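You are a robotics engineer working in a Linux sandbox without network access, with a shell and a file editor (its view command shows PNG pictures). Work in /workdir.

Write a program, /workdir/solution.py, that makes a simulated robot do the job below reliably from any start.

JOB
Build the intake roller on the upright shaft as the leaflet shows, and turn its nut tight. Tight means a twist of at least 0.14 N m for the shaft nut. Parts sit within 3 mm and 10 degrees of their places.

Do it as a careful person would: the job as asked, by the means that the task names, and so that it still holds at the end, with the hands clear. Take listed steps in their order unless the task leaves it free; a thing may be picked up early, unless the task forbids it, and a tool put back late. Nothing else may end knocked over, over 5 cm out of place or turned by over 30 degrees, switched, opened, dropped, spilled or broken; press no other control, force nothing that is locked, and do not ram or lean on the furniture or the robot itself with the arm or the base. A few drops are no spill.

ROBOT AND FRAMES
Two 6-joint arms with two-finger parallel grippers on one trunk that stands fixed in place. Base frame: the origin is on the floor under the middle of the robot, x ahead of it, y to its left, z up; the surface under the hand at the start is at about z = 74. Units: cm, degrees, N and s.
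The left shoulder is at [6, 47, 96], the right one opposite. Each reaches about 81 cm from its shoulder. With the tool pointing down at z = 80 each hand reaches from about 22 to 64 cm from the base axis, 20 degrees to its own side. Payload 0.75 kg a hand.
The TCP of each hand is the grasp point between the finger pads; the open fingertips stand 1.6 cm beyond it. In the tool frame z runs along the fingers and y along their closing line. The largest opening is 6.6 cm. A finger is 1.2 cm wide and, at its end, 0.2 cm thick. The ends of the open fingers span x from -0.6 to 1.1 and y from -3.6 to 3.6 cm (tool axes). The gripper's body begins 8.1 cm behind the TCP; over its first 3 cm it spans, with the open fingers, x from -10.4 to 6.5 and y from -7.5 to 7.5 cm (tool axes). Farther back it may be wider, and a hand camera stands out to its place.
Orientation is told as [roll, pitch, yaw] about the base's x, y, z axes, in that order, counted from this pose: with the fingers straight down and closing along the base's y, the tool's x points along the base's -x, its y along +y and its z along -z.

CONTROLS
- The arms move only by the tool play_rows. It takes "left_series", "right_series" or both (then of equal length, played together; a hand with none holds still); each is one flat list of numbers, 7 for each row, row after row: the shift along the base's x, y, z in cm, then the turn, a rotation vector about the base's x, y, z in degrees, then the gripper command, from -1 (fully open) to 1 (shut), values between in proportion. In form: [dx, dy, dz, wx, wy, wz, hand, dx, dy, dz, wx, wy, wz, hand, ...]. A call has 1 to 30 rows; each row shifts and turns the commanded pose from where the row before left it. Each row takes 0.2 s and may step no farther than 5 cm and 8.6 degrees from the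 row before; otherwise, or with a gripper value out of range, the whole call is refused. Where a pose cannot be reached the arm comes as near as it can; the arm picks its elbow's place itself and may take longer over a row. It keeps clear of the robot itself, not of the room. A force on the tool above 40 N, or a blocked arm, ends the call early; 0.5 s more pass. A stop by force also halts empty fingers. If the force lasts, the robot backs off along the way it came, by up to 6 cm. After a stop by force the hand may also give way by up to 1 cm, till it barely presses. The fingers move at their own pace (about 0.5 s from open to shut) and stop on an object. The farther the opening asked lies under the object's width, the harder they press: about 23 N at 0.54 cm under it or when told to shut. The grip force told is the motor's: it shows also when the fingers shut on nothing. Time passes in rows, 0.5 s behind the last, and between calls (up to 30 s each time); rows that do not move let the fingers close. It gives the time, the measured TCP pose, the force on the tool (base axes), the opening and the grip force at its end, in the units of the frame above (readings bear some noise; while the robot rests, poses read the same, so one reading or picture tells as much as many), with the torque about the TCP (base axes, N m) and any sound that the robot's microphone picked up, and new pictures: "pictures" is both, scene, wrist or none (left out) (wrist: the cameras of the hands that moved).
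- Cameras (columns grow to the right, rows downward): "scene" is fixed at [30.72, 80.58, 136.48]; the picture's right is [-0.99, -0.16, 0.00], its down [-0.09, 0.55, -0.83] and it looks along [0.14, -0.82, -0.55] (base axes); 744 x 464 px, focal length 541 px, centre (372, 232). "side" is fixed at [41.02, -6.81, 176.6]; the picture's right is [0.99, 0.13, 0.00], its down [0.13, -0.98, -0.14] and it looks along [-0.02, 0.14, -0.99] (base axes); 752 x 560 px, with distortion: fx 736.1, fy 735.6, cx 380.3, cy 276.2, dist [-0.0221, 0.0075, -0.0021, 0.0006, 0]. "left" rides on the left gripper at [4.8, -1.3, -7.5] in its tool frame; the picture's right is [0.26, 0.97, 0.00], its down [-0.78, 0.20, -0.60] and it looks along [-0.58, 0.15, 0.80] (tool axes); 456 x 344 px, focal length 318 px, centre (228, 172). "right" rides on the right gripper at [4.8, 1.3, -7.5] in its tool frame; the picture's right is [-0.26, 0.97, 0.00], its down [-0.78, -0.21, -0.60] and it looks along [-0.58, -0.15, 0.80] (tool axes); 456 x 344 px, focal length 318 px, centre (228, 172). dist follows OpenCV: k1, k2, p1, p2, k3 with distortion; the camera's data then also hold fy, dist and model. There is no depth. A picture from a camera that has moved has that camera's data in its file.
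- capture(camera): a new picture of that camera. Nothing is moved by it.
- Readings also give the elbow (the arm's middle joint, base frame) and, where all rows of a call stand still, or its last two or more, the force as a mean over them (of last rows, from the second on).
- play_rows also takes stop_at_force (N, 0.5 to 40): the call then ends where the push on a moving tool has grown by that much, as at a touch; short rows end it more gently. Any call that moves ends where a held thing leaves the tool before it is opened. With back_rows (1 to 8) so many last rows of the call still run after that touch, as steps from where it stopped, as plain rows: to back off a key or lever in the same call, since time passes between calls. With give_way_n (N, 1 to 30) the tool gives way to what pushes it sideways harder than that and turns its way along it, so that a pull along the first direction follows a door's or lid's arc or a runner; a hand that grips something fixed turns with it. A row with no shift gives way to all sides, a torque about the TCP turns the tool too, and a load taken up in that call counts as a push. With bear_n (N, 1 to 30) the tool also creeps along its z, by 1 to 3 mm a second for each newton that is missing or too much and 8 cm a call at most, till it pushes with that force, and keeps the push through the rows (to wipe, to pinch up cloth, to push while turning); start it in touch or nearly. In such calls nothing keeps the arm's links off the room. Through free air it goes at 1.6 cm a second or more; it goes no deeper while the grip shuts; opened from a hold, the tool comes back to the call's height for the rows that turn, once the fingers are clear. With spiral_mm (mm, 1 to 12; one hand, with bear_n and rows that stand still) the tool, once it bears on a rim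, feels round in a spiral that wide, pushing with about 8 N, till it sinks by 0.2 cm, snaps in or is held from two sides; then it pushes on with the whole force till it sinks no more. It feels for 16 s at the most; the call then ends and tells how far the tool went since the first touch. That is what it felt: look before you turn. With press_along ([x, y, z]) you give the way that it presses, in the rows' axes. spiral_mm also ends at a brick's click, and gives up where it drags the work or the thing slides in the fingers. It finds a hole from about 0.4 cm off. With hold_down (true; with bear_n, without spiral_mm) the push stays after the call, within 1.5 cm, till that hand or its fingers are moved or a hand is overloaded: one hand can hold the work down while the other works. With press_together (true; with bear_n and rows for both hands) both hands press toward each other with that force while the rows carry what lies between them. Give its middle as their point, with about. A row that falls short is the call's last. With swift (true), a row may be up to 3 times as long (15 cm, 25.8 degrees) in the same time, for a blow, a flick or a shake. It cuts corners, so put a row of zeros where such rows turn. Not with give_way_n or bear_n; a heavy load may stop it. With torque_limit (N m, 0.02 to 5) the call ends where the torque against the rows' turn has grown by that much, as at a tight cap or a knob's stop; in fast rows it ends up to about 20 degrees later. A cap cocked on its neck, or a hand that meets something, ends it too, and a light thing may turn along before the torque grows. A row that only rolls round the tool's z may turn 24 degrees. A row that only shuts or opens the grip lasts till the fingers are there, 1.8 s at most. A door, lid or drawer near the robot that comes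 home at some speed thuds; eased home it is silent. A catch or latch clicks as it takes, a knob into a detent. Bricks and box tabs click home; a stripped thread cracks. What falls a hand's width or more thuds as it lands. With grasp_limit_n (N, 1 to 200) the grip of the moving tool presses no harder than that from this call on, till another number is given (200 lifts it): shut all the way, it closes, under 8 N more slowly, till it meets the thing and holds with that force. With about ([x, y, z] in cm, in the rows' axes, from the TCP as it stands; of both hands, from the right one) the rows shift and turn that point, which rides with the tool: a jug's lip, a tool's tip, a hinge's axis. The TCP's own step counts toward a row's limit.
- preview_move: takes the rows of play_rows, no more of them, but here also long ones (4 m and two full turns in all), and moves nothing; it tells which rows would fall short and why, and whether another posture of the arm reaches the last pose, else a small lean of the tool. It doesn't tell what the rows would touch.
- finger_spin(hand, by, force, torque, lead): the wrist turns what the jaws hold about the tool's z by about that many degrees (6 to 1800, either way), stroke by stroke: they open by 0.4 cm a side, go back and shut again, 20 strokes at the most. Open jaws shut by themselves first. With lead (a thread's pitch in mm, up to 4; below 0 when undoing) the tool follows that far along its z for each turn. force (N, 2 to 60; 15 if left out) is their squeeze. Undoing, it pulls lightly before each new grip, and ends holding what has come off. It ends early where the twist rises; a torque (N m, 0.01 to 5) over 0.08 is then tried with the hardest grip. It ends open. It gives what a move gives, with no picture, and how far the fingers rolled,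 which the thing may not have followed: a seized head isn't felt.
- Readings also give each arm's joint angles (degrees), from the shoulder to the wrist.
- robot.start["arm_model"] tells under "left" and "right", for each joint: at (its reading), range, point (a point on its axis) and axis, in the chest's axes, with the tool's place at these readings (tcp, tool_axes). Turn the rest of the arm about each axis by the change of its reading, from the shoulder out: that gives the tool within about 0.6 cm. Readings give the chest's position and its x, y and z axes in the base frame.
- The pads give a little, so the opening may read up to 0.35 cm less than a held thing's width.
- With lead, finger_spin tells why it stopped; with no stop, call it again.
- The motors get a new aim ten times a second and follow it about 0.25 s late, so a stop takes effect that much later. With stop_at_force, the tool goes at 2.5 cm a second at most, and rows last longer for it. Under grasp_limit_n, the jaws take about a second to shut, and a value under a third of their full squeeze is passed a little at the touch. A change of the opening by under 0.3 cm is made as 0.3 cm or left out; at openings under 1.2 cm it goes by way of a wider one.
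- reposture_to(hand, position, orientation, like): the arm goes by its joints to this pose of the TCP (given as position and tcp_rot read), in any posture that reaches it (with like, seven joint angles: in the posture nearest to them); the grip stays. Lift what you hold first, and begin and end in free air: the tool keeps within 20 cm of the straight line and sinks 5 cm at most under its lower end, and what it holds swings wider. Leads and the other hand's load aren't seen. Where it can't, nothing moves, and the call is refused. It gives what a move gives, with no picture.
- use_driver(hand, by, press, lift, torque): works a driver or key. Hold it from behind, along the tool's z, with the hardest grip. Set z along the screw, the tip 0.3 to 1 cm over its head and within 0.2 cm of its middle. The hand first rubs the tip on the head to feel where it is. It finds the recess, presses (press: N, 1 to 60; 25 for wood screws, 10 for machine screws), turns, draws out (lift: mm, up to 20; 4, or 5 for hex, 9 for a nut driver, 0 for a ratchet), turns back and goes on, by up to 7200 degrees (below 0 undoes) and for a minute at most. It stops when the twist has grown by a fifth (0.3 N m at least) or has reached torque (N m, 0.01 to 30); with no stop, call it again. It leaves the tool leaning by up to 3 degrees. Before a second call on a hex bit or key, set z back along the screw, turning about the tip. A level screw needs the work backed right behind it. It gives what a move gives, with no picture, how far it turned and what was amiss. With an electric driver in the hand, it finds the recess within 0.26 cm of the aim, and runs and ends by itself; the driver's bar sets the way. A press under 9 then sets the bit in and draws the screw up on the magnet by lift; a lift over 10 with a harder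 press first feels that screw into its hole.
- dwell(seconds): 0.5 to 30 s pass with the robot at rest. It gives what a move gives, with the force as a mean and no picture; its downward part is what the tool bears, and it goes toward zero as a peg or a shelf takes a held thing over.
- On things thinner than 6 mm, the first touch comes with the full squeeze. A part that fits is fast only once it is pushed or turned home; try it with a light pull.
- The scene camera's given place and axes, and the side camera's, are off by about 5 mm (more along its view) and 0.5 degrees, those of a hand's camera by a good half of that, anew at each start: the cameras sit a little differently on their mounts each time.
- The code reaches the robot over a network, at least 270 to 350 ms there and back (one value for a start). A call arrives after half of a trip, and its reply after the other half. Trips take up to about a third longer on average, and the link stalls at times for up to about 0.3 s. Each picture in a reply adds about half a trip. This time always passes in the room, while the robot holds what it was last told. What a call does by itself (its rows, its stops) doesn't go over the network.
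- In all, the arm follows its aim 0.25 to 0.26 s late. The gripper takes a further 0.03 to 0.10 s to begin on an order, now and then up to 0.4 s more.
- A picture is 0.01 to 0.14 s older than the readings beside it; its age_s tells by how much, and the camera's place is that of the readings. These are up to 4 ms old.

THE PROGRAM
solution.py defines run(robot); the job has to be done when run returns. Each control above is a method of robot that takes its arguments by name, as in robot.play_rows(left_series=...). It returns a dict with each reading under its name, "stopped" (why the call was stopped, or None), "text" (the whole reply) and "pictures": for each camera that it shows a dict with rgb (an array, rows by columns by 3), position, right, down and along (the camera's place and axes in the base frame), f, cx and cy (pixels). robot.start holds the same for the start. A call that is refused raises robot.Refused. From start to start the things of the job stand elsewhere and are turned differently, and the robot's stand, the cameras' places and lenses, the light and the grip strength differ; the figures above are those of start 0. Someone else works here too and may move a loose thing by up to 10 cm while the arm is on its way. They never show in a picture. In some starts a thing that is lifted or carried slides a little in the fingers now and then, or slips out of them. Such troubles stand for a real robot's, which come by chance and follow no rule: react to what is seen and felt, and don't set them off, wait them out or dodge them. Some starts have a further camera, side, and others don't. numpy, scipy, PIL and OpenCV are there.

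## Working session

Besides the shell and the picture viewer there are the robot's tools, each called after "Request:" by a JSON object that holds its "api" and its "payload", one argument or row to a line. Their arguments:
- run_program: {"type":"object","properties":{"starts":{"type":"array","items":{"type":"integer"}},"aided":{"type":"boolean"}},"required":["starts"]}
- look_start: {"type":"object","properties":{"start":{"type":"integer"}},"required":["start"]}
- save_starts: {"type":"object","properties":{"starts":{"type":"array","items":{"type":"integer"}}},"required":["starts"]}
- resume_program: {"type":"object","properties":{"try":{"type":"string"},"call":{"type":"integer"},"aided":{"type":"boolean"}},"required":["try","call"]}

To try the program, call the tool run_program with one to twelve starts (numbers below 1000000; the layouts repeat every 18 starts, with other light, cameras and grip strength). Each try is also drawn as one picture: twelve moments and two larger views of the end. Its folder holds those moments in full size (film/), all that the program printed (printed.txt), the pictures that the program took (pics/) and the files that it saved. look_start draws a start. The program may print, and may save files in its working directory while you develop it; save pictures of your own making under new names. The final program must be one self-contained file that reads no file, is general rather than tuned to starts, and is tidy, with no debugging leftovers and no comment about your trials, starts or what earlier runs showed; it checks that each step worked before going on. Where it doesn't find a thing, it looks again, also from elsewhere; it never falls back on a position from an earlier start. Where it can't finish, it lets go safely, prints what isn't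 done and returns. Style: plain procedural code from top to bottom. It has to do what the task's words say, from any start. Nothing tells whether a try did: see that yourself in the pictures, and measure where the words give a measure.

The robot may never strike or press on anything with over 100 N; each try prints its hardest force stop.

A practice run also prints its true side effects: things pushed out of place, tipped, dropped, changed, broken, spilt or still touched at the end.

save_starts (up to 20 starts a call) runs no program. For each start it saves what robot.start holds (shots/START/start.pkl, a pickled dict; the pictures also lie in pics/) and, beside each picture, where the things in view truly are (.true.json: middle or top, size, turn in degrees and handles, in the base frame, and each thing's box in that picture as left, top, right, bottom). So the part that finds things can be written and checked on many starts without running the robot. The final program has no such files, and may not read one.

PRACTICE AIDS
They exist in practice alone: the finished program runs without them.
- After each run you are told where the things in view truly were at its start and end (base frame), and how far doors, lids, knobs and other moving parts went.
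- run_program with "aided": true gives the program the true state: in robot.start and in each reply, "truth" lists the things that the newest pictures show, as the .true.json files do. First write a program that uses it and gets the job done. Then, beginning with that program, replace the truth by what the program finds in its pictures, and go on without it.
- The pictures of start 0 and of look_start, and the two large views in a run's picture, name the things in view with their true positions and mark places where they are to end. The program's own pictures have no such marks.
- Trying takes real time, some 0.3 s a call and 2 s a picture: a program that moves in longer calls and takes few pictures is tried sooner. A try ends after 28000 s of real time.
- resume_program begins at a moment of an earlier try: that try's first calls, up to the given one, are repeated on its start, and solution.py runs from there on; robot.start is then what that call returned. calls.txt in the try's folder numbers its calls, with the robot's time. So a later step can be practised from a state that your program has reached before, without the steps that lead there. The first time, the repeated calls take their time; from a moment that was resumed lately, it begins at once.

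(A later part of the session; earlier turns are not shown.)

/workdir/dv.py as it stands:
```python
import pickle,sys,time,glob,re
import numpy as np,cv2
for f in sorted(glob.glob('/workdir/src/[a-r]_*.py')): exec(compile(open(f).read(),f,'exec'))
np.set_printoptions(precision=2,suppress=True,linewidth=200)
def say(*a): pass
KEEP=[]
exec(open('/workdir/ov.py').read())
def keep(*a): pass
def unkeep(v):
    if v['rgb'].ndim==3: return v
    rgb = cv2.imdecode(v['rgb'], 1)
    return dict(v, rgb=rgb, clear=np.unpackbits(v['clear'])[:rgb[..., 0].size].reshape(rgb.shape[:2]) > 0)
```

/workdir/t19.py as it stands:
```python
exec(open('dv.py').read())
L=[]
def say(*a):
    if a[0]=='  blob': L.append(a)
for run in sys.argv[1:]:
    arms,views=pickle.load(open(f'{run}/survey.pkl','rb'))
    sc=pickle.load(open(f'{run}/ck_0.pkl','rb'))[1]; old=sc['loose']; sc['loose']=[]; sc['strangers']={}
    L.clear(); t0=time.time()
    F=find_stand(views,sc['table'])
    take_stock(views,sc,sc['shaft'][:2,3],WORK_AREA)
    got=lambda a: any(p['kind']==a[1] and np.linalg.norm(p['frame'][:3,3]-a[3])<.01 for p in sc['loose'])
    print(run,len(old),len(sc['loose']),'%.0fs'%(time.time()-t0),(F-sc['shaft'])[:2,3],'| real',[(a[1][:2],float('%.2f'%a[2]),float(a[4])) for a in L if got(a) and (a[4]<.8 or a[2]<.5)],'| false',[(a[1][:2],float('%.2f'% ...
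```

```bash
cd /workdir && cat src/a_kin.py src/b_move.py
```

```text
"""Build the intake roller on the upright hex shaft and turn its nut tight.

Units are cm, degrees and N. A pose is a 4 x 4 matrix in the base frame. The joints read some degrees
off, so both arms are first calibrated with their own cameras; from then on every pose is a true one.
"""
import cv2
import numpy as np
from scipy.optimize import least_squares
from scipy.spatial.transform import Rotation

UP = np.array([0.0, 0.0, 1.0])
TOOL_DOWN = np.diag([-1.0, 1.0, -1.0])
OPEN, SHUT = -1.0, 1.0
FULL_OPENING = 6.6
TABLE = 74.0
USUAL_LAG = [[0.08, -0.4, 0.05, 0.1, 0.1, 0.15], [-0.08, -2.0, -0.8, -0.1, -0.45, -0.15]]
LEAST_MOVE = np.array([0.04, 0.25, 0.4, 0.2, 0.3, 0.25])


class Mishap(Exception):
    """A step went wrong and may be tried again."""


class Trouble(Exception):
    """The job cannot be finished."""


# ---------------------------------------------------------------- poses and kinematics

def turn(vector):
    return Rotation.from_rotvec(vector, degrees=True).as_matrix()


def turn_of(matrix):
    return Rotation.from_matrix(matrix).as_rotvec(degrees=True)


def pose(place, axes=np.eye(3)):
    result = np.eye(4)
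    result[:3, :3], result[:3, 3] = axes, place
    return result


def shifted(frame, shift):
    return pose(frame[:3, 3] + shift, frame[:3, :3])


def carry(frame, points):
    return np.asarray(points) @ frame[:3, :3].T + frame[:3, 3]


def wrap(angle, period=360.0):
    return (angle + period / 2) % period - period / 2


def about(axis, angle):
    """The turn by an angle about the x, y or z axis (0, 1, 2)."""
    c, s = np.cos(np.radians(angle)), np.sin(np.radians(angle))
    i, j = (axis + 1) % 3, (axis + 2) % 3
    result = np.eye(3)
    result[i, i], result[i, j], result[j, i], result[j, j] = c, -s, s, c
    return result


def leaning(heading, lean):
    """Tool axes with a level closing line and the fingers leaning towards the heading."""
    return about(2, heading) @ about(1, -lean) @ TOOL_DOWN


def make_arm(start, side):
    model = start["arm_model"][side]
    points = np.array(model["point"]) + start["chest position"]
    tcp = np.array(model["tcp"]) + start["chest position"]
    shoulder, elbow, wrist = points[1], points[3], points[5]
    arm = {"side": side, "sign": np.sign(shoulder[1]), "shoulder": shoulder,
           "links": [np.linalg.norm(b - a) for a, b in ((shoulder, elbow), (elbow, wrist), (wrist, tcp))],
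           "offsets": np.zeros(6), "shift": np.zeros(3), "mount": np.eye(4), "clear": None, "wood": None,
           "lag": np.array(USUAL_LAG), "way": np.full(6, 0.5), "unsure": True, "grip": OPEN, "load": None}
    take_reading(arm, start)
    arm["aim"] = arm["read"]
    arm["camera"] = np.linalg.inv(arm["read"]) @ camera_pose(start["pictures"][side])
    return arm


def forward(arm, joints):
    """The tool pose and the elbow for: heading, shoulder, elbow, forearm roll, wrist, tool roll."""
    upper, fore, hand = arm["links"]
    axes = about(2, joints[0]) @ about(1, joints[1])
    elbow = arm["shoulder"] + upper * axes[:, 2]
    axes = axes @ about(1, joints[2])
    wrist = elbow + fore * axes[:, 2]
    axes = axes @ about(2, joints[3]) @ about(1, joints[4]) @ about(2, joints[5])
    return pose(wrist + hand * axes[:, 2], axes), elbow


def inverse(arm, tool):
    """The joints for a tool pose, elbow up; the elbow's bend is 0 where the pose is out of reach."""
    upper, fore, hand = arm["links"]
    x, y, z = tool[:3, 3] - hand * tool[:3, 2] - arm["shoulder"]
    bend = np.arccos(np.clip((x * x + y * y + z * z - upper ** 2 - fore ** 2) / (2 * upper * fore), -1, 1))
    shoulder = np.arctan2(np.hypot(x, y), z) - np.arctan2(fore * np.sin(bend), upper + fore * np.cos(bend))
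    joints = np.degrees([np.arctan2(y, x), shoulder, bend])
    m = (about(2, joints[0]) @ about(1, joints[1] + joints[2])).T @ tool[:3, :3]
    wrist = [np.arctan2(m[1, 2], m[0, 2]), np.arccos(np.clip(m[2, 2], -1, 1)), np.arctan2(m[2, 1], -m[2, 0])]
    return np.r_[joints, np.degrees(wrist)]


def tool_at(arm, joints):
    """The true tool pose at these joint readings."""
    return shifted(forward(arm, joints + arm["offsets"])[0], arm["shift"])


def joints_for(arm, tool):
    """The joint readings at a true tool pose."""
    return inverse(arm, shifted(tool, -arm["shift"])) - arm["offsets"]


def true_tool(arm):
    return tool_at(arm, inverse(arm, arm["read"]))


def camera_pose(picture):
    axes = np.array([picture["right"], picture["down"], picture["along"]]).T
    return pose(picture["position"], Rotation.from_matrix(axes).as_matrix())


# ---------------------------------------------------------------- moving

def take_reading(arm, reply):
    side = arm["side"]
    axes = Rotation.from_euler("xyz", reply[side + "_tcp_rot"], degrees=True).as_matrix() @ TOOL_DOWN
    arm["read"] = pose(reply[side + "_position"], axes)
    arm["angles"] = list(reply[side + "_joint angles"])
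    arm["width"] = reply[side + "_width"]
    arm["twist"] = -np.dot(reply[side + "_moment"], axes[:, 2])
    arm["force"] = np.array(reply.get(side + "_mean force", reply[side + "_ft_force"]))  #DEV
    arm["squeeze"] = reply[side + "_gripper_force"]  #DEV


def holds(arm, kind):
    return abs(arm["width"] + 0.12 - 2 * SHAPES[kind]["radius"]) < 0.45


def play(robot, arm, aims, speed=4.0, rest=0, **options):
    """Lead the commanded pose through the aims, then rest for some rows. Gives the last reply."""
    rows, last = [], arm["aim"]
    for aim in aims:
        step = np.r_[aim[:3, 3] - last[:3, 3], turn_of(aim[:3, :3] @ last[:3, :3].T)]
        count = int(max(1, np.ceil(np.linalg.norm(step[:3]) / speed), np.ceil(np.linalg.norm(step[3:]) / 8.4)))
        rows += [np.r_[step / count, arm["grip"]]] * count
        last = aim
    rows += [np.r_[np.zeros(6), arm["grip"]]] * rest
    for first in range(0, len(rows), 30):
        series = {arm["side"] + "_series": np.concatenate(rows[first:first + 30]).tolist()}
        reply = robot.play_rows(**series, **options)
        take_reading(arm, reply)
        if reply["stopped"] or "out of reach" in reply["text"]:
            say('STOPPED', reply['stopped'], extra(reply))
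            arm["aim"] = forward(arm, inverse(arm, arm["read"]) + arm["lag"].mean(axis=0))[0]
            arm["unsure"] = True
            raise Mishap("the %s arm was stopped" % arm["side"])
    arm["aim"] = last
    if arm["load"] is not None and arm["width"] < 0.5:
        raise Mishap("the %s has left the hand" % arm["load"]["kind"])
    return reply


def reposture(robot, arm, aim):
    """Go to a commanded pose by the joints, which also makes the command known exactly."""
    angles = Rotation.from_matrix(aim[:3, :3] @ TOOL_DOWN).as_euler("xyz", degrees=True)
    take_reading(arm, robot.reposture_to(hand=arm["side"], position=aim[:3, 3].tolist(), orientation=angles.tolist(),
                                         like=arm["angles"]))
    arm["aim"], arm["unsure"] = aim, False


def follow(robot, arm, path, **options):
    """Move through joint readings. Each joint's command leads by the lag that it has shown in that direction."""
    aims, last = [], inverse(arm, arm["read"])
    for joints in path:
        moving = abs(joints - last) > LEAST_MOVE
        arm["way"], last = np.where(moving, joints > last, arm["way"]), np.where(moving, joints, last)
        aims.append(forward(arm, joints + arm["way"] * arm["lag"][0] + (1 - arm["way"]) * arm["lag"][1])[0])
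    play(robot, arm, aims, **options)


def steer(robot, arm, tool, learn=0.6):
    """A short move to a true pose; in free air the lags are learnt. Gives the shift that is left over."""
    goal = joints_for(arm, tool)
    now = inverse(arm, arm["read"])  #DEV
    follow(robot, arm, [goal], speed=2.0, rest=1)
    left = goal - inverse(arm, arm["read"])
    say('  steer', goal - now, 'left', left, 'mm', 10 * (tool[:3, 3] - true_tool(arm)[:3, 3]), 'F', arm['force'], 'bend %.0f' % goal[2])
    arm["lag"] += learn * np.clip(left, -0.6, 0.6) * [arm["way"], 1 - arm["way"]]
    return tool[:3, 3] - true_tool(arm)[:3, 3]


def set_opening(arm, width):
    arm["grip"] = float(np.clip(1 - 2 * width / FULL_OPENING, OPEN, SHUT))


def shut(robot, arm, force):
    arm["grip"] = SHUT
    play(robot, arm, [], rest=2, grasp_limit_n=force)


def let_go(robot, arm, width):
    arm["load"] = None
    set_opening(arm, width)
    play(robot, arm, [], rest=2)


def look(robot, arm):
    """A picture of the arm's camera, with the camera's true pose."""
    picture = play(robot, arm, [], rest=1, pictures="wrist")["pictures"][arm["side"]]
    view = {"rgb": np.asarray(picture["rgb"]), "f": picture["f"], "side": arm["side"], "wood": arm["wood"],
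            "centre": np.array([picture["cx"], picture["cy"]]) - 0.5, "clear": arm["clear"],
            "joints": inverse(arm, camera_pose(picture) @ np.linalg.inv(arm["camera"]))}
    place_view(arm, view)
    return view


def place_view(arm, view):
    view["tool"] = tool_at(arm, view["joints"])
    view["pose"] = view["tool"] @ arm["mount"] @ arm["camera"]
```

```bash
cd /workdir && cat src/f_steps.py
```

```text
# ---------------------------------------------------------------- looking round
# Poses for the left arm as x, y, z, heading and lean; the right arm's are their mirror image.

SURVEY = [(26, 34, 104, 0, -12), (38, 34, 103, -15, -15), (36, 26, 100, 30, 22), (44, 22, 100, -20, 0),
          (42, 14, 100, -40, 28), (42, 22, 101, -110, -8), (42, 8, 100, -70, 10), (35, 13, 104, -30, -12),
          (30, 2, 101, 20, 5), (21, 4, 103, -10, -20), (21, 22, 103, 0, -22)]
WORK_AREA = (30, 42)


def survey(robot, arms, shift=(0, 0, 0)):
    """Pictures of the whole table by both hands, which begin and end at home."""
    views = []
    for arm in arms:
        arm["grip"] = OPEN
        for x, y, z, heading, lean in SURVEY:
            play(robot, arm, [shifted(pose([x, y * arm["sign"], z], leaning(heading * arm["sign"], lean)), shift)])
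            views.append(look(robot, arm))
        play(robot, arm, [home(arm)])
    return views


def get_to_know(robot, arms, scene):
    """Calibrate the arms, and find the table, the stand, the leaflet and the parts."""
    for arm in arms:
        reposture(robot, arm, home(arm))
    views = []
    for shift in ((0, 0, 0), (-2, 5, 2)):
        views += survey(robot, arms, shift)
        for arm in arms:
            own = [view for view in views if view["side"] == arm["side"]]
            arm["clear"], arm["wood"] = clear_of_fingers(own), table_tint(own)
            for view in own:
                view["clear"], view["wood"] = arm["clear"], arm["wood"]
        scene["table"], spots = calibrate(arms, views)
        _pk.dump((arms, [slim(v) for v in views]), open('survey.pkl', 'wb'))  #DEV
        say('table', scene['table'], len(spots), *[(a['offsets'], a['shift'], a['mount'][:3, 3]) for a in arms])
        scene["shaft"] = find_stand(views, scene["table"])
        if scene["shaft"] is not None:
            break
    else:
        raise Trouble("the shaft was not found")
    scene["back"] = find_leaflet(scene, spots)
    scene["bare"] = bare_places(views, scene)
    scene["builder"] = min(arms, key=lambda arm: np.linalg.norm(arm["shoulder"] - scene["shaft"][:3, 3]))
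    take_stock(views, scene, scene["shaft"][:2, 3], WORK_AREA)
    say('back', scene['back'], 'bare', len(scene['bare']), 'found', [(p['kind'], *p['frame'][:2, 3].round(1).tolist()) for p in scene['loose']])


def measure_shaft(robot, scene):
    """Measure the shaft's tip and the turn of its flats from close by, in the postures in which it is built up."""
    arm = scene["builder"]
    tip = carry(scene["shaft"], SHAFT_TIP * UP)
    heading = bearing_of(arm, tip)
    views = []
    for roll, least in ((0, 5), (55, 5), (0, 30), (-55, 5), (25, 15), (-25, 15)):
        tools = [pose(tip + 2.2 * UP, leaning(heading, lean) @ about(2, roll)) @ pose([1.0, 0, -1.5])
                 for lean in range(least, 50, 5)]
        tool = next((tool for tool in tools if joints_for(arm, tool)[2] > 40), None)
        if tool is None:
            raise Trouble("the shaft cannot be reached")
        travel(robot, arm, scene, tool)
        views.append(look(robot, arm))
    frame, _ = fit(views, "shaft", scene["shaft"], lattice((0.5, 0.06), (0.5, 0.06), 0, 0, 0, (30, 10)), [0.5, 0.5, 0.1, 0, 0, 100])
    frame, support = fit(views, "shaft", frame, lattice((0.1, 0.05), (0.1, 0.05), (0.3, 0.06), 0, 0, (6, 3)), [0.3, 0.3, 0.2, 0, 0, 100])
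    say('shaft', frame[:3, 3] - scene['shaft'][:3, 3], frame[:3, 3], yaw_of(frame), support); [keep(v, 'shaft', frame) for v in views]
    if support < 0.35:
        raise Mishap("the shaft's tip was not made out")
    scene["shaft"] = frame
    nut = {"kind": "nut", "frame": np.eye(4)}
    rooms = [(len(turning_room(arm, scene, held_by(nut, 0, lean), 60)), -lean) for lean in range(5, 41, 5)]
    scene["nut lean"] = -max(rooms)[1]
    say('nut lean', rooms)


def find_on_shaft(robot, scene, kind, expected):
    """The pose of a part that is on the shaft, first looked for at the expected height. None if it isn't seen."""
    arm = scene["builder"]
    arm["grip"] = OPEN
    low = stack_top(scene) - 0.3
    for height, swing in ((expected, 0), (SHAFT_TIP - 2, 30), (expected, -40)):
        tool = vantage(arm, scene, carry(scene["shaft"], (height + 1) * UP), (13, 16, 19, 22, 25, 28), swing)
        if tool is None:
            continue
        travel(robot, arm, scene, tool)
        view = look(robot, arm)
        heights = [h for h in np.arange(low, SHAFT_TIP + 0.3, 0.06) if looks_like(view, kind, on_shaft(scene, h)) > 0.25]
        say('on shaft?', kind, 'colour at expected %.2f' % looks_like(view, kind, on_shaft(scene, expected)), len(heights)); keep(view, kind, on_shaft(scene, expected))
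        if heights:
            tries = np.array([[0, 0, h, 0, 0, yaw] for h in heights for yaw in range(0, 60 if SHAPES[kind]["hex"] else 1, 6)])
            start = on_shaft(scene, 0) @ pose([0, 0, np.median(heights)])
            frame, support = fit([view], kind, start, tries - [0, 0, np.median(heights), 0, 0, 0], [0.04, 0.04, 30, 0.5, 0.5, 300])
            say('on shaft', frame[:3, 3] - on_shaft(scene, expected)[:3, 3], round(support, 2)); KEEP.pop(); keep(view, kind, frame)
            if support > 0.4:
                return frame
    return None


def search(robot, arms, scene, kind):
    """Find the missing parts of a kind: round the place where one was last, then, if none is known, all over the table."""
    def known():
        return any(part["kind"] == kind for part in scene["loose"])

    point = np.r_[scene["last seen"][:2], scene["table"]]
    arm = min(arms, key=lambda arm: np.linalg.norm(true_tool(arm)[:3, 3] - point))
    for swing in (0, 60, -60):
        tool = vantage(arm, scene, point, (27, 31, 35), swing) if missing(scene, kind) > 0 else None
        if tool is not None:
            take_turn(robot, arms, arm, scene)
            travel(robot, arm, scene, tool)
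            let_go(robot, arm, FULL_OPENING)
            take_stock([look(robot, arm)], scene, point[:2], (14, 14))
    for shift in ((0, 0, 0), (-2, 5, 2), (3, -5, 0)):
        if not known():
            for arm in arms:
                go_home(robot, arm, scene)
            take_stock(survey(robot, arms, shift), scene, scene["shaft"][:2, 3], WORK_AREA)
    if not known():
        raise Trouble("the %s was not found" % kind)


def take_turn(robot, arms, arm, scene):
    """Clear the table for one arm."""
    for other in arms:
        if other is not arm:
            go_home(robot, other, scene)


# ---------------------------------------------------------------- picking up and setting down

def forget(scene, part):
    scene["loose"] = [other for other in scene["loose"] if other is not part]
    scene["last seen"] = part["frame"][:3, 3]


def see_part(robot, arm, scene, part, reach):
    """Measure a loose part from close by."""
    view = look(robot, arm)
    frame, support = fit_standing([view], part["kind"], part["frame"], reach)
    say('see', part['kind'], frame[:3, 3] - part['frame'][:3, 3], round(support, 2), 'colour %.2f' % looks_like(view, part['kind'], frame)); keep(view, part['kind'], frame)
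    if support < 0.5:
        forget(scene, part)
        raise Mishap("the %s is not where it was" % part["kind"])
    part["frame"] = shifted(frame, (part["frame"][2, 3] - frame[2, 3]) * UP)
    return np.linalg.inv(view["tool"]) @ frame


def see_load(robot, arm):
    """Measure how the part sits in the hand. Gives how far it has shifted there."""
    load, view = arm["load"], look(robot, arm)
    kind, before = load["kind"], view["tool"] @ load["held"]
    view["clear"] = np.ones_like(view["clear"])
    axes, pivot = view["tool"][:3, :3], SHAPES[kind]["height"] / 2
    frame, support = fit([view], kind, before, lattice((0.06, 0.03), 0, 0, 0, 0, 0), [0.04, 0.04, 0.04, 0.5, 1, 2], axes, pivot)
    wide, wide_support = fit([view], kind, before, lattice((0.9, 0.09), 0, (0.9, 0.15), 0, (32, 8), 0),
                             [1, 0.1, 1, 2, 30, 8], axes, pivot)
    say('load', kind, 'tight', (np.linalg.inv(view['tool']) @ frame - load['held'])[:3, 3], round(support, 2), 'wide', (np.linalg.inv(view['tool']) @ wide - load['held'])[:3, 3], turn_of(wide[:3, :3] @ before[:3, :3].T) @ axes, round(wide_support, 2), 'held', load['held'][:3, 3], arm['width'])
    if wide_support > support + 0.1:
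        frame, support = wide, wide_support
    keep(view, kind, frame)
    if support < 0.4:
        raise Mishap("the %s sits askew in the hand" % kind)
    load["held"] = np.linalg.inv(view["tool"]) @ frame
    return np.linalg.norm(frame[:3, 3] - before[:3, 3])


def pick(robot, arm, scene, part, heading, lean):
    kind = part["kind"]
    say('PICK', kind, arm['side'], round(wrap(heading)), lean)

    def tool_for(rise):
        turn_on = wrap(yaw_of(part["frame"]) + 30 - heading, 60) if kind == "star" else 0
        return shifted(grasp_pose(part["frame"], kind, heading + turn_on, lean), rise * UP)

    set_opening(arm, opening_for(kind))
    travel(robot, arm, scene, tool_for(4))
    see_part(robot, arm, scene, part, 0.8)
    for rise in (3.2, SHAPES[kind]["height"] + 0.5):
        steer(robot, arm, tool_for(rise))
    see_part(robot, arm, scene, part, 0.4)
    for rise in (1.1, 0.5, 0):
        left = steer(robot, arm, tool_for(rise))
        if np.linalg.norm(left) > 0.35:
            left = steer(robot, arm, tool_for(rise), learn=0.3)
        if left[2] < -0.7:
            forget(scene, part)
            raise Mishap("the fingers met something at the %s" % kind)
    if np.linalg.norm(left) > 0.2:
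        steer(robot, arm, tool_for(0))
    shut(robot, arm, 20)
    if not holds(arm, kind):
        forget(scene, part)
        raise Mishap("the fingers missed the %s" % kind)
    arm["load"] = {"kind": kind, "held": see_part(robot, arm, scene, part, 0.5)}
    forget(scene, part)
    height = part["frame"][2, 3] - scene["table"]
    steer(robot, arm, shifted(true_tool(arm), (4 if height < 1 else SHAFT_TIP + 1.5 - height) * UP), learn=0)
    see_load(robot, arm)


def set_down(robot, arm, scene):
    """Stand the held part on a free place."""
    load = arm["load"]
    tool = resting_pose(arm, scene, load["kind"], load["held"], true_tool(arm)[:3, 3])
    if tool is None:
        raise Trouble("there is no place to set the %s down" % load["kind"])
    frame = tool @ load["held"]
    say('SET DOWN', load['kind'], frame[:3, 3])
    travel(robot, arm, scene, shifted(tool, 4 * UP))
    see_load(robot, arm)
    for rise in (2.5, 1.3, 0.6, 0):
        steer(robot, arm, shifted(frame, rise * UP) @ np.linalg.inv(load["held"]))
    let_go(robot, arm, opening_for(load["kind"]))
    scene["loose"].append({"kind": load["kind"], "frame": frame})
    steer(robot, arm, shifted(true_tool(arm), 4 * UP), learn=0)


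def fetch(robot, arms, scene, kind):
    """Get a part into the builder's hand, by way of a nearer place if it lies out of the builder's reach."""
    builder = scene["builder"]
    for _ in range(3):
        search(robot, arms, scene, kind)
        take_turn(robot, arms, builder, scene)
        parts = [part for part in scene["loose"] if part["kind"] == kind]
        plans = [(*plan, k) for k, part in enumerate(parts) for plan in direct_grasps(builder, scene, part)]
        for _, heading, lean, k in sorted(plans, reverse=True):
            if allowed(robot, builder, grasp_pose(parts[k]["frame"], kind, heading, lean)):
                return pick(robot, builder, scene, parts[k], heading, lean)
        go_home(robot, builder, scene)
        arm, heading, lean = relay_grasp(robot, arms, scene, parts[0])
        pick(robot, arm, scene, parts[0], heading, lean)
        set_down(robot, arm, scene)
    raise Trouble("the %s cannot be brought within reach" % kind)


# ---------------------------------------------------------------- building

def bring_over_tip(robot, arm, scene, yaw):
    """Bring the held part to just above the shaft's tip, in line with it. Gives the tool's pose for a height and a yaw."""
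    def tool_for(height, turned=yaw):
        return on_shaft(scene, height, turned) @ np.linalg.inv(arm["load"]["held"])

    travel(robot, arm, scene, tool_for(SHAFT_TIP + 2))
    for _ in range(4):
        see_load(robot, arm)
        for rise in (1.5, 1.0, 0.5):
            steer(robot, arm, tool_for(SHAFT_TIP + rise))
        moved = see_load(robot, arm)
        left = steer(robot, arm, tool_for(SHAFT_TIP + (0.1 if moved < 0.15 else 2)))
        if moved < 0.15 and np.hypot(*left[:2]) < 0.15:
            break
        steer(robot, arm, tool_for(SHAFT_TIP + 2))
    return tool_for


def load_height(arm, scene):
    return (true_tool(arm) @ arm["load"]["held"])[2, 3] - scene["shaft"][2, 3]


def slide_on(robot, arm, scene):
    """Thread the held part over the tip, lower it as far as the hand can follow, and let it go."""
    kind = arm["load"]["kind"]
    placing = best_yaw(arm, scene, kind, arm["load"]["held"])
    if placing is None:
        raise Mishap("the %s has shifted too far in the hand" % kind)
    seat = stack_top(scene)
    for twist in (0, 4, -4, None):
        if twist is None:
            raise Mishap("the %s does not go onto the shaft" % kind)
        tool_for = bring_over_tip(robot, arm, scene, placing[1] + twist)
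        for height in np.linspace(SHAFT_TIP - 0.4, max(HEX_TOP - 0.9, seat), 5):
            if steer(robot, arm, tool_for(height), learn=0.3 * (height > HEX_TOP + 0.5))[2] < -0.6:
                break
        see_load(robot, arm)
        say('entered', load_height(arm, scene))
        if load_height(arm, scene) < HEX_TOP - 0.2:
            break
        steer(robot, arm, shifted(true_tool(arm), (SHAFT_TIP + 2 - load_height(arm, scene)) * UP), learn=0)
    boxes, balls = hand_boxes(FULL_OPENING)[:len(BODY)], obstacles(dict(scene, stack=[]))
    while height > seat + 0.1:
        height = max(height - 1.2, seat + 0.05)
        if clearance(arm, scene, joints_for(arm, tool_for(height)), boxes, balls) < 0.7:
            break
        if steer(robot, arm, tool_for(height), learn=0)[2] < -0.6:
            break
    say('release', load_height(arm, scene), seat)
    let_go(robot, arm, opening_for(kind))
    rise_clear(robot, arm, scene)


def rise_clear(robot, arm, scene):
    """Go straight up till the fingers are above the shaft, or clear of the things on the table."""
    tool = true_tool(arm)
    if np.linalg.norm((tool[:3, 3] - scene["shaft"][:3, 3])[:2]) < 4.5:
        rise = scene["shaft"][2, 3] + SHAFT_TIP + 3.3 - tool[2, 3]
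    else:
        rise = scene["table"] + 6 - tool[2, 3]
    path = [joints_for(arm, shifted(tool, step * UP)) for step in np.linspace(0, rise, 2 + int(abs(rise) / 2))[1:]]
    if rise > 0.2:
        follow(robot, arm, [joints for joints in path if joints[2] > 20], rest=1)


def start_nut(robot, arm, scene):
    """Set the held nut on the thread, turn it as far as the hand can go, and let it go."""
    yaws = turning_room(arm, scene, arm["load"]["held"], 180)
    if not len(yaws):
        raise Mishap("the nut has shifted too far in the hand")
    for _ in range(5):
        tool_for = bring_over_tip(robot, arm, scene, yaws[0])
        for height in (NUT_START - 0.05, NUT_START - 0.3):
            steer(robot, arm, tool_for(height), learn=0)
        see_load(robot, arm)
        off = (true_tool(arm) @ arm["load"]["held"])[:3, 3] - on_shaft(scene, NUT_START)[:3, 3]
        say('nut set', off, len(yaws))
        if np.hypot(*off[:2]) < 0.12 and off[2] < 0.15:
            follow(robot, arm, [joints_for(arm, tool_for(NUT_START - 0.3, yaw)) for yaw in yaws[1:]])
            steer(robot, arm, tool_for(NUT_START, yaws[-1]), learn=0)
            let_go(robot, arm, opening_for("nut"))
            return rise_clear(robot, arm, scene)
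        steer(robot, arm, shifted(true_tool(arm), 2 * UP), learn=0)
    raise Mishap("the nut does not find the thread")


def nut_height(robot, arm, scene, expected):
    """The height of the nut on the shaft, seen between the open fingers."""
    view = look(robot, arm)
    view["clear"] = np.ones_like(view["clear"])
    frame, support = fit([view], "nut", on_shaft(scene, expected), lattice(0, 0, (0.4, 0.04), 0, 0, 0), [0.03, 0.03, 1, 2, 2, 0])
    say('nut at', frame[:3, 3] - scene['shaft'][:3, 3], round(support, 2)); keep(view, 'nut', frame)
    if support < 0.4:
        raise Mishap("the nut is not on the shaft")
    return frame[2, 3] - scene["shaft"][2, 3]


def nut_stroke(robot, arm, tools, force, step):
    """Grip the nut at the first pose and turn it through the others, so many at a time, till it resists.
    Then let go and turn back. Gives the angle turned and the greatest twist felt."""
    for rise in (0, 0.15, 0.3, None):
        if rise is None:
            raise Mishap("the fingers miss the nut")
        for _ in range(4):
            if np.linalg.norm(steer(robot, arm, shifted(tools[0], rise * UP), learn=0.4)) < 0.15:
                break
        shut(robot, arm, force)
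        if abs(arm["width"] - NUT_GRIP) < 0.13:
            break
        say('REGRIP', arm['width'])
        let_go(robot, arm, opening_for("nut"))
    path, done, twist, width = [joints_for(arm, shifted(tool, rise * UP)) for tool in tools], 0, 0.0, arm["width"]
    while done < len(path) - 1 and (twist < SEATED or done < 2) and arm["width"] > width - 0.07:
        follow(robot, arm, path[done + 1:done + step + 1])
        done, twist = min(done + step, len(path) - 1), max(twist, arm["twist"] / -tools[0][2, 2])
        say('  turned %d twist %.2f' % (done * YAW_STEP, arm["twist"] / -tools[0][2, 2]), 'err', 10 * (tools[done] - true_tool(arm))[:3, 3], arm['width'], 'grip', arm['squeeze'])
    if arm["width"] <= width - 0.07:
        twist = max(twist, SEATED)
    dev_probe(robot, arm, step < 9)  #DEV
    let_go(robot, arm, opening_for("nut"))
    follow(robot, arm, path[done - 1::-1])
    return done * YAW_STEP, twist


def tighten(robot, arm, scene, height):
    """Run the nut down, then give it short strokes on which the hardest grip slips. Gives the twist that it bears."""
    held = held_by({"kind": "nut", "frame": np.eye(4)}, 0, scene["nut lean"]) @ pose(0.03 * UP)
    yaws = turning_room(arm, scene, held, 180)
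    middle = yaws[len(yaws) // 2 - 1:][:3]

    def tools(level, some):
        return [on_shaft(scene, level, yaw) @ np.linalg.inv(held) for yaw in some]

    set_opening(arm, opening_for("nut"))
    travel(robot, arm, scene, tools(height + 2, yaws)[0])
    for rise in (1.3, 0.6, 0.1):
        steer(robot, arm, tools(height + rise, yaws)[0])
    since_seen, twists = 360.0, [0.0] * int(height < stack_top(scene) + 0.15)
    for _ in range(120):
        if since_seen >= 360:
            height, since_seen = nut_height(robot, arm, scene, height), 0.0
        near_seat = height < stack_top(scene) + 0.3
        if len(twists) == 1:
            follow(robot, arm, [joints_for(arm, tool) for tool in tools(height, yaws[yaws >= middle[0]])])
        if twists:
            twists.append(nut_stroke(robot, arm, tools(height, middle), HARD_GRIP, 1)[1])
            if len(twists) >= 7 and np.median(twists[-5:]) > TIGHT + 0.02 or len(twists) > 24:
                break
            if len(twists) >= 4 and max(twists[-3:]) < SEATED:
                follow(robot, arm, [joints_for(arm, tool) for tool in tools(height, yaws[yaws >= middle[0]][::-1])])
                twists = []
            continue
        if height > NUT_START - 0.15:
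            angle, twist = nut_stroke(robot, arm, tools(height, yaws[:1]) + tools(height - 0.2, yaws[1:]), 15, 30)
        else:
            angle, twist = nut_stroke(robot, arm, tools(height, yaws), HARD_GRIP, 3 if near_seat else 30)
        height, since_seen = height - PITCH * angle / 360, since_seen + angle
        if near_seat and twist >= SEATED:
            twists = [twist]
    height = nut_height(robot, arm, scene, height)
    rise_clear(robot, arm, scene)
    if height > stack_top(scene) + 0.2:
        raise Mishap("the nut has not come down on the bearing")
    if max(twists, default=0) < TIGHT:
        raise Mishap("the nut is not tight")
    return max(twists)


def recover(robot, arms, scene):
    """After a mishap: lift the hands clear, and set down what they still hold."""
    for arm in arms:
        load = arm["load"]
        if load is not None:
            scene["last seen"] = true_tool(arm)[:3, 3]
        if load is None or not holds(arm, load["kind"]):
            let_go(robot, arm, min(arm["width"] + 1.8, FULL_OPENING) if arm["width"] > 1 else 4)
        rise_clear(robot, arm, scene)
        if arm["load"] is not None:
            set_down(robot, arm, scene)


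def add_part(robot, arms, scene, kind):
    """Put the next part on the shaft and see that it has come to its place; the nut is also turned tight."""
    builder, seat = scene["builder"], stack_top(scene)
    maybe_on = shaken = False
    for attempt in range(12):
        scene["whim"] = 0.15 * attempt
        try:
            if shaken:
                recover(robot, arms, scene)
            frame = None
            if maybe_on:
                take_turn(robot, arms, builder, scene)
                frame = find_on_shaft(robot, scene, kind, NUT_START if kind == "nut" else seat)
            if frame is not None:
                height = frame[2, 3] - scene["shaft"][2, 3]
                if kind == "nut":
                    print("The nut bears a twist of %.2f N m." % tighten(robot, builder, scene, height))
                if kind == "nut" or height < seat + 0.3:
                    scene["stack"].append({"kind": kind, "frame": on_shaft(scene, seat)})
                    return
                scene["loose"].insert(0, {"kind": kind, "frame": frame})
            maybe_on = shaken = False
            fetch(robot, arms, scene, kind)
            maybe_on = True
            (start_nut if kind == "nut" else slide_on)(robot, builder, scene)
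        except Mishap as mishap:
            print("Trying again: %s." % mishap)
            say('MISHAP', mishap); dev_truth(robot)
            shaken = True
    raise Trouble("the %s could not be put in its place" % kind)
```

```bash
cd /workdir && cat src/t_main.py src/dev.py; time python3 t19.py runs/023_start55
```

```text
def run(robot):
    robot = Spy(robot)  #DEV
    arms = [make_arm(robot.start, side) for side in ("left", "right")]
    scene = {"loose": [], "stack": [], "strangers": {}, "whim": 0.0}
    try:
        get_to_know(robot, arms, scene)
        scene["last seen"] = scene["shaft"][:3, 3]
        measure_shaft(robot, scene)
        for k, kind in enumerate(ORDER):
            checkpoint(robot, str(k), (arms, scene))  #DEV
            add_part(robot, arms, scene, kind)
        for arm in arms:
            go_home(robot, arm, scene)
    except (Trouble, Mishap) as trouble:
        print("Not done:", trouble)
    finally:
        finish(robot)
import pickle as _pk, time as _tm
class Spy:
    """dev only: logs all calls"""
    def __init__(s, robot):
        s._r = robot; s.start = robot.start; s.log = [('start', {}, s.thin(robot.start))]; s.Refused = robot.Refused
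        _SPY[:] = [s]
    def thin(s, r):
        return dict(r, pictures={k: {a: b for a, b in p.items() if a != 'rgb'} for k, p in (r.get('pictures') or {}).items()})
    def __getattr__(s, name):
        f = getattr(s._r, name)
        def g(**kw):
            r = f(**kw); s.log.append((name, kw, s.thin(r)))
            for l in r['text'].split('\n'):
                if l.startswith('heard'): say('HEARD', l)
            return r
        return g
    def save(s):
        _pk.dump(s.log, open('log.pkl', 'wb'))
_f, _SPY = [], []
def say(*a):
    if not _f: _f.append(open('dbg.txt', 'w'))
    if a and isinstance(a[0], str) and a[0][:3].isupper() and _SPY: a = a + ('@%d' % (_BASE[0] + len(_SPY[0].log) - 1), _tm.strftime('%H:%M'))
    print(*a, file=_f[0], flush=True)
np.set_printoptions(precision=2, suppress=True, linewidth=200)
KEEP = []
def keep(view, kind, frame):
    v = slim(view); v['rgb'] = cv2.imencode('.png', v['rgb'], [cv2.IMWRITE_PNG_COMPRESSION, 1])[1]; v['clear'] = np.packbits(v['clear'] > 0)
    KEEP.append((v, kind, frame)); say('   keep', len(KEEP) - 1)
def unkeep(v):
    rgb = cv2.imdecode(v['rgb'], 1)
    return dict(v, rgb=rgb, clear=np.unpackbits(v['clear'])[:rgb[..., 0].size].reshape(rgb.shape[:2]) > 0)
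def checkpoint(robot, name, state):
    say('CHECKPOINT', name)
    _pk.dump(state, open('ck_%s.pkl' % name, 'wb'))
_BASE = [0]
def finish(robot):
    _pk.dump(KEEP, open('keep.pkl', 'wb')); robot.save()
def extra(r): return [l[:200] for l in r['text'].split('\n') if not l.startswith(('right_', 'chest', 'left_', 'time'))]
def slim(v): return {k: x for k, x in v.items() if k in ('rgb', 'f', 'side', 'wood', 'centre', 'clear', 'joints', 'tool', 'pose')}
def dev_probe(robot, arm, on):
    if on and 'truth' in robot.start:
        r = play(robot, arm, [], rest=1, pictures='both')
        say('    truth', [(t['name'], t['yaw']) for t in r['truth'] if t['name'] in ('shaft nut', 'roller shaft', 'roller bearing', 'belt pulley')], 'twist %.2f' % arm['twist'])
def dev_undo(robot, arm, tools):
    if 'truth' not in robot.start: return
    say('UNDO')
    path = [joints_for(arm, t) for t in tools]
    follow(robot, arm, path[1:7]); steer(robot, arm, tools[6]); steer(robot, arm, tools[6]); shut(robot, arm, 40); dev_probe(robot, arm, True)
    for k in (5, 4, 3, 2, 1, 0, 1, 2, 3, 4, 5, 6, 7):
        follow(robot, arm, [path[k]]); say('  k', k, 'twist %.2f' % arm['twist']); dev_probe(robot, arm, True)
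    let_go(robot, arm, opening_for('nut')); dev_probe(robot, arm, True)
def dev_truth(robot):
    if 'truth' in robot.start:
        r = robot.capture(camera='scene')
        say('TRUTH', [(t['name'], t['centre'], t['tilt']) for t in r.get('truth', []) if t['name'] in ('belt pulley', 'black spacer', 'green intake wheel', 'orange star wheel', 'roller bearing', 'shaft nut')])
runs/023_start55 9 9 5s [ 0.17 -0.04] | real [('wh', 0.49, 0.83), ('sp', 0.53, 0.66), ('sp', 0.52, 0.65), ('sp', 0.41, 0.82), ('be', 0.4, 0.83)] | false [('pu', 0.65, 0.49, [30.0, 35.0])]
real	0m5.782s
user	0m5.894s
sys	0m0.351s
```

```bash
cd /workdir && cat src/e_plan.py; free -m; nproc
```

```text
# ---------------------------------------------------------------- keeping clear
# Boxes (x, x, y, y, z, z) in the tool's frame; a finger's are counted outwards from its pad.

BODY = [(-3.4, 2.8, -7.5, 7.5, -12, -8.1), (-3, 3, -3, 3, -22, -12), (-10.6, -5.5, -2.4, 2.4, -13, -8),
        (-6, -2, -2, 2, -13.5, -10), (3.7, 6.6, -2.6, 2.6, -10, -6.8)]
FINGER = [(-2.5, 2.5, 0, 4, -8.1, -5.5), (-2.3, 2.6, 0, 2.5, -5.5, -2), (-1.2, 1.7, 0, 1.2, -2, 0.6),
          (-0.6, 1.1, 0, 0.4, 0.6, 1.6)]
DECK_EDGE, DECK_TOP = 15.0, 83.3
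YAW_STEP = 7.5
JOINT_RANGE = np.array([[-170, -20, 29, -150, 20, -168], [170, 105, 150, 150, 120, 168]])


def hand_boxes(width):
    one = np.array(FINGER) + np.array([0, 0, 1, 1, 0, 0]) * width / 2
    other = one[:, [0, 1, 3, 2, 4, 5]] * [1, 1, -1, -1, 1, 1]
    return np.vstack([BODY, one[:2], other[:2], one[2:], other[2:]]).reshape(-1, 3, 2)


def obstacles(scene, leave=None):
    """Balls (x, y, z, radius) that fill the shaft with its stack, the loose parts and the deck's edge."""
    x, y, z = scene["shaft"][:3, 3]
    balls = [[(x, y, z + h, 0.75) for h in np.arange(SHAFT_TIP - 0.7, 0, -0.7)],
             [(DECK_EDGE - 0.5, k, DECK_TOP - 0.5, 1.8) for k in np.arange(-60, 60, 1.5)],
             [(x + i, y + j, z + 0.3, 0.6) for i in np.linspace(-3.6, 3.6, 6) for j in np.linspace(-3.6, 3.6, 6)]]
    for part in scene["loose"] + scene["stack"]:
        if part is not leave:
            shape = SHAPES[part["kind"]]
            rim = carry(part["frame"], ring(shape["radius"] - 0.4, shape["height"] - 0.4, 14)[:, :3])
            balls.append(np.c_[rim, np.full(len(rim), 0.5)])
    return np.vstack(balls)


def in_reach(joints):
    return bool(np.all((joints >= JOINT_RANGE[0]) & (joints <= JOINT_RANGE[1])))


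def clearance(arm, scene, joints, boxes, balls):
    """The least gap between hand or forearm and the surroundings; the fingertips may come near the table."""
    tool, elbow = forward(arm, joints + arm["offsets"])
    tool = shifted(tool, arm["shift"])
    local = carry(np.linalg.inv(tool), balls[:, :3])
    near = np.linalg.norm(local - [0, 0, -8], axis=1) < 20
    beyond = abs(local[near, None] - boxes.mean(axis=2)) - np.ptp(boxes, axis=2) / 2
    gaps = np.linalg.norm(np.maximum(beyond, 0), axis=2) - balls[near, 3:]
    forearm = np.linspace(elbow, tool[:3, 3] - arm["links"][2] * tool[:3, 2], 12)
    corners = carry(tool, np.stack([boxes[:, range(3), list(k)] for k in np.ndindex(2, 2, 2)], axis=1))
    heights = corners[..., 2] - scene["table"]
    board = (leaflet_foot(scene, corners[..., 1]) + LEAFLET_SLOPE * heights - corners[..., 0]) / np.hypot(1, LEAFLET_SLOPE)
    return min(gaps.min(initial=9), np.linalg.norm(forearm - balls[0, :3], axis=1).min() - 5,
               heights[:len(BODY) + 4].min(), heights.min() + 2, np.maximum(board, heights - LEAFLET_HEIGHT).min())


def joint_path(arm, stations, step=3.0):
    """Joint readings along straight lines between the stations, at most a step or 7 degrees apart."""
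    path = []
    for a, b in zip(stations, stations[1:]):
        tools = np.array([forward(arm, q)[0] for q in np.linspace(a, b, 5)])
        length = np.linalg.norm(np.diff(tools[:, :3, 3], axis=0), axis=1).max() * 4
        angle = np.linalg.norm(turn_of(tools[1:, :3, :3] @ tools[:-1, :3, :3].transpose(0, 2, 1)), axis=1).max() * 4
        path += list(np.linspace(a, b, 2 + int(max(length / step, angle / 7)))[1:])
    return path


def find_route(arm, scene, start, goal, boxes, margin):
    """Stations between two joint readings that keep a margin: straight, or by points higher up. None if there are none."""
    balls = obstacles(scene)
    ends = [clearance(arm, scene, joints, boxes, balls) for joints in (start, goal)]
    top = scene["table"] + SHAFT_TIP + 7
    detours = []
    for joints in (start, goal):
        tool = tool_at(arm, joints)
        rise = max(top - tool[2, 3], 1.0)
        shifts = [rise * UP] + [rise * UP + far * about(2, way)[:, 0] for far in (5, 10) for way in range(0, 360, 45)]
        detours.append([q for q in (joints_for(arm, shifted(tool, shift)) for shift in shifts) if in_reach(q)])

    def clear(stations):
        for joints in joint_path(arm, stations, 1.5):
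            wanted = min([margin] + [gap - 0.2 + 0.04 * margin * np.linalg.norm(joints - end)
                                     for gap, end in zip(ends, (start, goal))])
            if clearance(arm, scene, joints, boxes, balls) < wanted:
                return False
        return True

    if clear([start, goal]):
        return [start, goal]
    out = next((q for q in detours[0] if clear([start, q])), None)
    back = next((q for q in detours[1] if clear([q, goal])), None)
    for vias in ([out], [back], [out, back], [out, joints_for(arm, home(arm)), back]):
        if all(via is not None for via in vias) and clear([start, *vias, goal]):
            return [start, *vias, goal]
    return None


def home(arm):
    return pose([24, 38 * arm["sign"], 106], leaning(0, 0))


def own_boxes(arm):
    """The hand's boxes, and one for the part that it holds."""
    boxes = hand_boxes(arm["width"])
    if arm["load"] is None:
        return boxes
    shape = SHAPES[arm["load"]["kind"]]
    rims = carry(arm["load"]["held"], np.vstack([ring(shape["radius"], z, 12)[:, :3] for z in (0, shape["height"])]))
    return np.concatenate([boxes, [np.c_[rims.min(axis=0), rims.max(axis=0)]]])


def travel(robot, arm, scene, tool):
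    """Go to a true pose by a clear path."""
    if arm["unsure"]:
        reposture(robot, arm, arm["aim"])
    for margin in (2.4, 1.5, 0.6):
        stations = find_route(arm, scene, inverse(arm, arm["read"]), joints_for(arm, tool), own_boxes(arm), margin)
        if stations is not None:
            say('travel', len(stations), margin, tool[:3, 3])
            return follow(robot, arm, joint_path(arm, stations))
    raise Mishap("there is no clear path for the %s arm" % arm["side"])


def go_home(robot, arm, scene):
    if np.linalg.norm(true_tool(arm)[:3, 3] - home(arm)[:3, 3]) > 3:
        travel(robot, arm, scene, home(arm))


# ---------------------------------------------------------------- choosing poses

def grasp_pose(frame, kind, heading, lean):
    """The tool's pose with the fingertips round a part, just above its underside."""
    axes = leaning(heading, lean)
    c, s = np.cos(np.radians(lean)), abs(np.sin(np.radians(lean)))
    middle = 0.85 if kind == "nut" else max(SHAPES[kind]["height"] / 2, 0.6)
    return pose(frame[:3, 3] + middle * UP - (0.3 + 1.6 * c + 0.7 * s - middle) / c * axes[:, 2], axes)


def opening_for(kind):
    return min(2 * SHAPES[kind]["radius"] + 1.8, FULL_OPENING)


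def on_shaft(scene, height, yaw=0.0):
    return pose(scene["shaft"][:3, 3] + height * UP, about(2, yaw))


def stack_top(scene):
    return COLLAR_TOP + sum(SHAPES[part["kind"]]["height"] for part in scene["stack"])


def bearing_of(arm, point):
    return np.degrees(np.arctan2(*(point - arm["shoulder"])[1::-1]))


def rating(arm, scene, tool, rises, boxes, balls, bend=0):
    """How good a pose is, raised by each of the rises: roomy and well within reach. None if it won't do."""
    all_joints = [joints_for(arm, shifted(tool, rise * UP)) for rise in rises]
    if not all(in_reach(joints) and joints[2] > bend for joints in all_joints):
        return None
    gap = min(clearance(arm, scene, joints, boxes, balls) for joints in all_joints)
    if gap < 0.6:
        return None
    joints = all_joints[-1]
    return min(gap, 2.0) + min(joints[2], 45) / 8 + min(joints[4], 45) / 30 - abs(joints[5]) / 150


def best_of(options):
    """The best of some tuples that begin with a rating, or None."""
    return max((option for option in options if option[0] is not None), key=lambda option: option[0], default=None)


def vantage(arm, scene, point, distances, swing=0):
    """A clear pose from which the camera looks down on a point, from the first distance that allows it."""
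    boxes, balls = hand_boxes(FULL_OPENING), obstacles(scene)
    for distance in distances:
        target = carry(arm["camera"], distance * np.array([0, -0.2, 0.98]))
        options = []
        for heading in bearing_of(arm, point) + swing + np.array([0, -25, 25, -50, 50]):
            for lean in range(-10, 41, 10):
                tool = pose(point - leaning(heading, lean) @ target, leaning(heading, lean))
                rate = rating(arm, scene, tool, (0,), boxes, balls)
                if rate is not None and clearance(arm, scene, joints_for(arm, tool), boxes, balls) > 1.8:
                    options.append((rate - abs(lean - 5) / 20, tool))
        if options:
            return best_of(options)[1]
    return None


def grasps(arm, scene, part, leans):
    """The usable (rating, heading, lean) for a loose part, the best first."""
    kind, frame = part["kind"], part["frame"]
    boxes, balls = hand_boxes(opening_for(kind)), obstacles(scene, part)
    headings = yaw_of(frame) + 30 + np.arange(0, 360, 60 if kind == "star" else 15)
    found = [(rating(arm, scene, grasp_pose(frame, kind, heading, lean), (0, 4), boxes, balls), heading, lean)
             for heading in headings for lean in leans]
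    return sorted([(rate - abs(lean) / 20 + scene["whim"] * np.sin(heading + lean + scene["whim"]), heading, lean)
                   for rate, heading, lean in found if rate is not None], reverse=True)


def held_by(part, heading, lean):
    return np.linalg.inv(grasp_pose(part["frame"], part["kind"], heading, lean)) @ part["frame"]


def best_yaw(arm, scene, kind, held):
    """The (rating, yaw) at which a part, held so, goes onto the shaft best. None if it can't be taken there."""
    boxes, balls = hand_boxes(2 * SHAPES[kind]["radius"]), obstacles(scene)
    yaws = yaw_of(scene["shaft"]) + np.arange(0, 360, 60 if SHAPES[kind]["hex"] else 15)
    return best_of((rating(arm, scene, on_shaft(scene, SHAFT_TIP + 0.5, yaw) @ np.linalg.inv(held), (0, 1.5),
                           boxes, balls, 33), yaw) for yaw in yaws)


def turning_room(arm, scene, held, most):
    """The longest run of falling yaws, up to so many degrees, through which the nut can be turned."""
    boxes, balls = hand_boxes(opening_for("nut")), obstacles(scene)[1:]
    yaws = np.arange(360, -360, -YAW_STEP)
    rates = [rating(arm, scene, on_shaft(scene, NUT_START, yaw) @ np.linalg.inv(held), (0,), boxes, balls, 36)
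             for yaw in yaws[:len(yaws) // 2]] * 2
    for count in range(int(most / YAW_STEP) + 1, 6, -1):
        runs = [(min(rates[k:k + count]), k) for k in range(len(yaws) - count) if None not in rates[k:k + count]]
        if runs:
            return yaws[max(runs)[1]:][:count]
    return yaws[:0]


def allowed(robot, arm, tool):
    """Whether the robot lets the hand come down to a true pose, if that is near its own body."""
    if tool[0, 3] > DECK_EDGE + 14:
        return True
    for shift in ([-0.3, 0, -0.5], [-0.3, 0, 4]):
        aim = shifted(forward(arm, joints_for(arm, tool) + arm["lag"].mean(axis=0))[0], shift)
        row = [*(aim - arm["aim"])[:3, 3], *turn_of(aim[:3, :3] @ arm["aim"][:3, :3].T), arm["grip"]]
        if "no clear posture" in robot.preview_move(**{arm["side"] + "_series": [float(x) for x in row]})["text"]:
            return False
    return True


def direct_grasps(arm, scene, part):
    """The (rating, heading, lean) with which the arm can both pick a part up and put it on the shaft, the best first."""
    leans = range(scene["nut lean"] if part["kind"] == "nut" else 0, max(31, scene["nut lean"] + 1), 5)
    options, found = grasps(arm, scene, part, leans), []
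    for lean in leans:
        for rate, heading, _ in [option for option in options if option[2] == lean][:4]:
            placing = best_yaw(arm, scene, part["kind"], held_by(part, heading, lean))
            if placing is not None:
                found.append((rate + placing[0], heading, lean))
    return sorted(found, reverse=True)


def resting_pose(arm, scene, kind, held, near):
    """A pose that sets a part, held so, on a free place from which the builder can take it to the shaft."""
    builder = scene["builder"]
    taken = [(scene["shaft"][:3, 3], 11)] + [(part["frame"][:3, 3], 7) for part in scene["loose"]]
    places = [p for p in scene["bare"] if p[0] > DECK_EDGE + 13 and all(np.linalg.norm(p - q) > room for q, room in taken)]
    places.sort(key=lambda p: np.linalg.norm(p - near) + 3 * max(np.hypot(*(p - builder["shoulder"])[:2]), 52))
    boxes, balls = hand_boxes(opening_for(kind)), obstacles(scene)
    for place in places:
        frames = [pose(place, about(2, yaw)) for yaw in range(0, 360, 20)]
        best = best_of((rating(arm, scene, frame @ np.linalg.inv(held), (0, 4), boxes, balls, 35), frame)
                       for frame in frames)
        if best is not None and direct_grasps(builder, scene, {"kind": kind, "frame": best[1]}):
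            return best[1] @ np.linalg.inv(held)
    return None


def relay_grasp(robot, arms, scene, part):
    """An arm, a heading and a lean with which a part can be brought within the builder's reach."""
    without = dict(scene, loose=[other for other in scene["loose"] if other is not part])
    options = [(*option, k) for k, arm in enumerate(arms) for lean in range(0, 46, 5)
               for option in grasps(arm, scene, part, [lean])[:3]]
    for _, heading, lean, k in sorted(options, reverse=True):
        if (allowed(robot, arms[k], grasp_pose(part["frame"], part["kind"], heading, lean)) and resting_pose(
                arms[k], without, part["kind"], held_by(part, heading, lean), part["frame"][:3, 3]) is not None):
            return arms[k], heading, lean
    raise Trouble("the %s cannot be reached" % part["kind"])
               total        used        free      shared  buff/cache   available
Mem:            3984         345        3553          13         311        3639
Swap:              0           0           0
2
```

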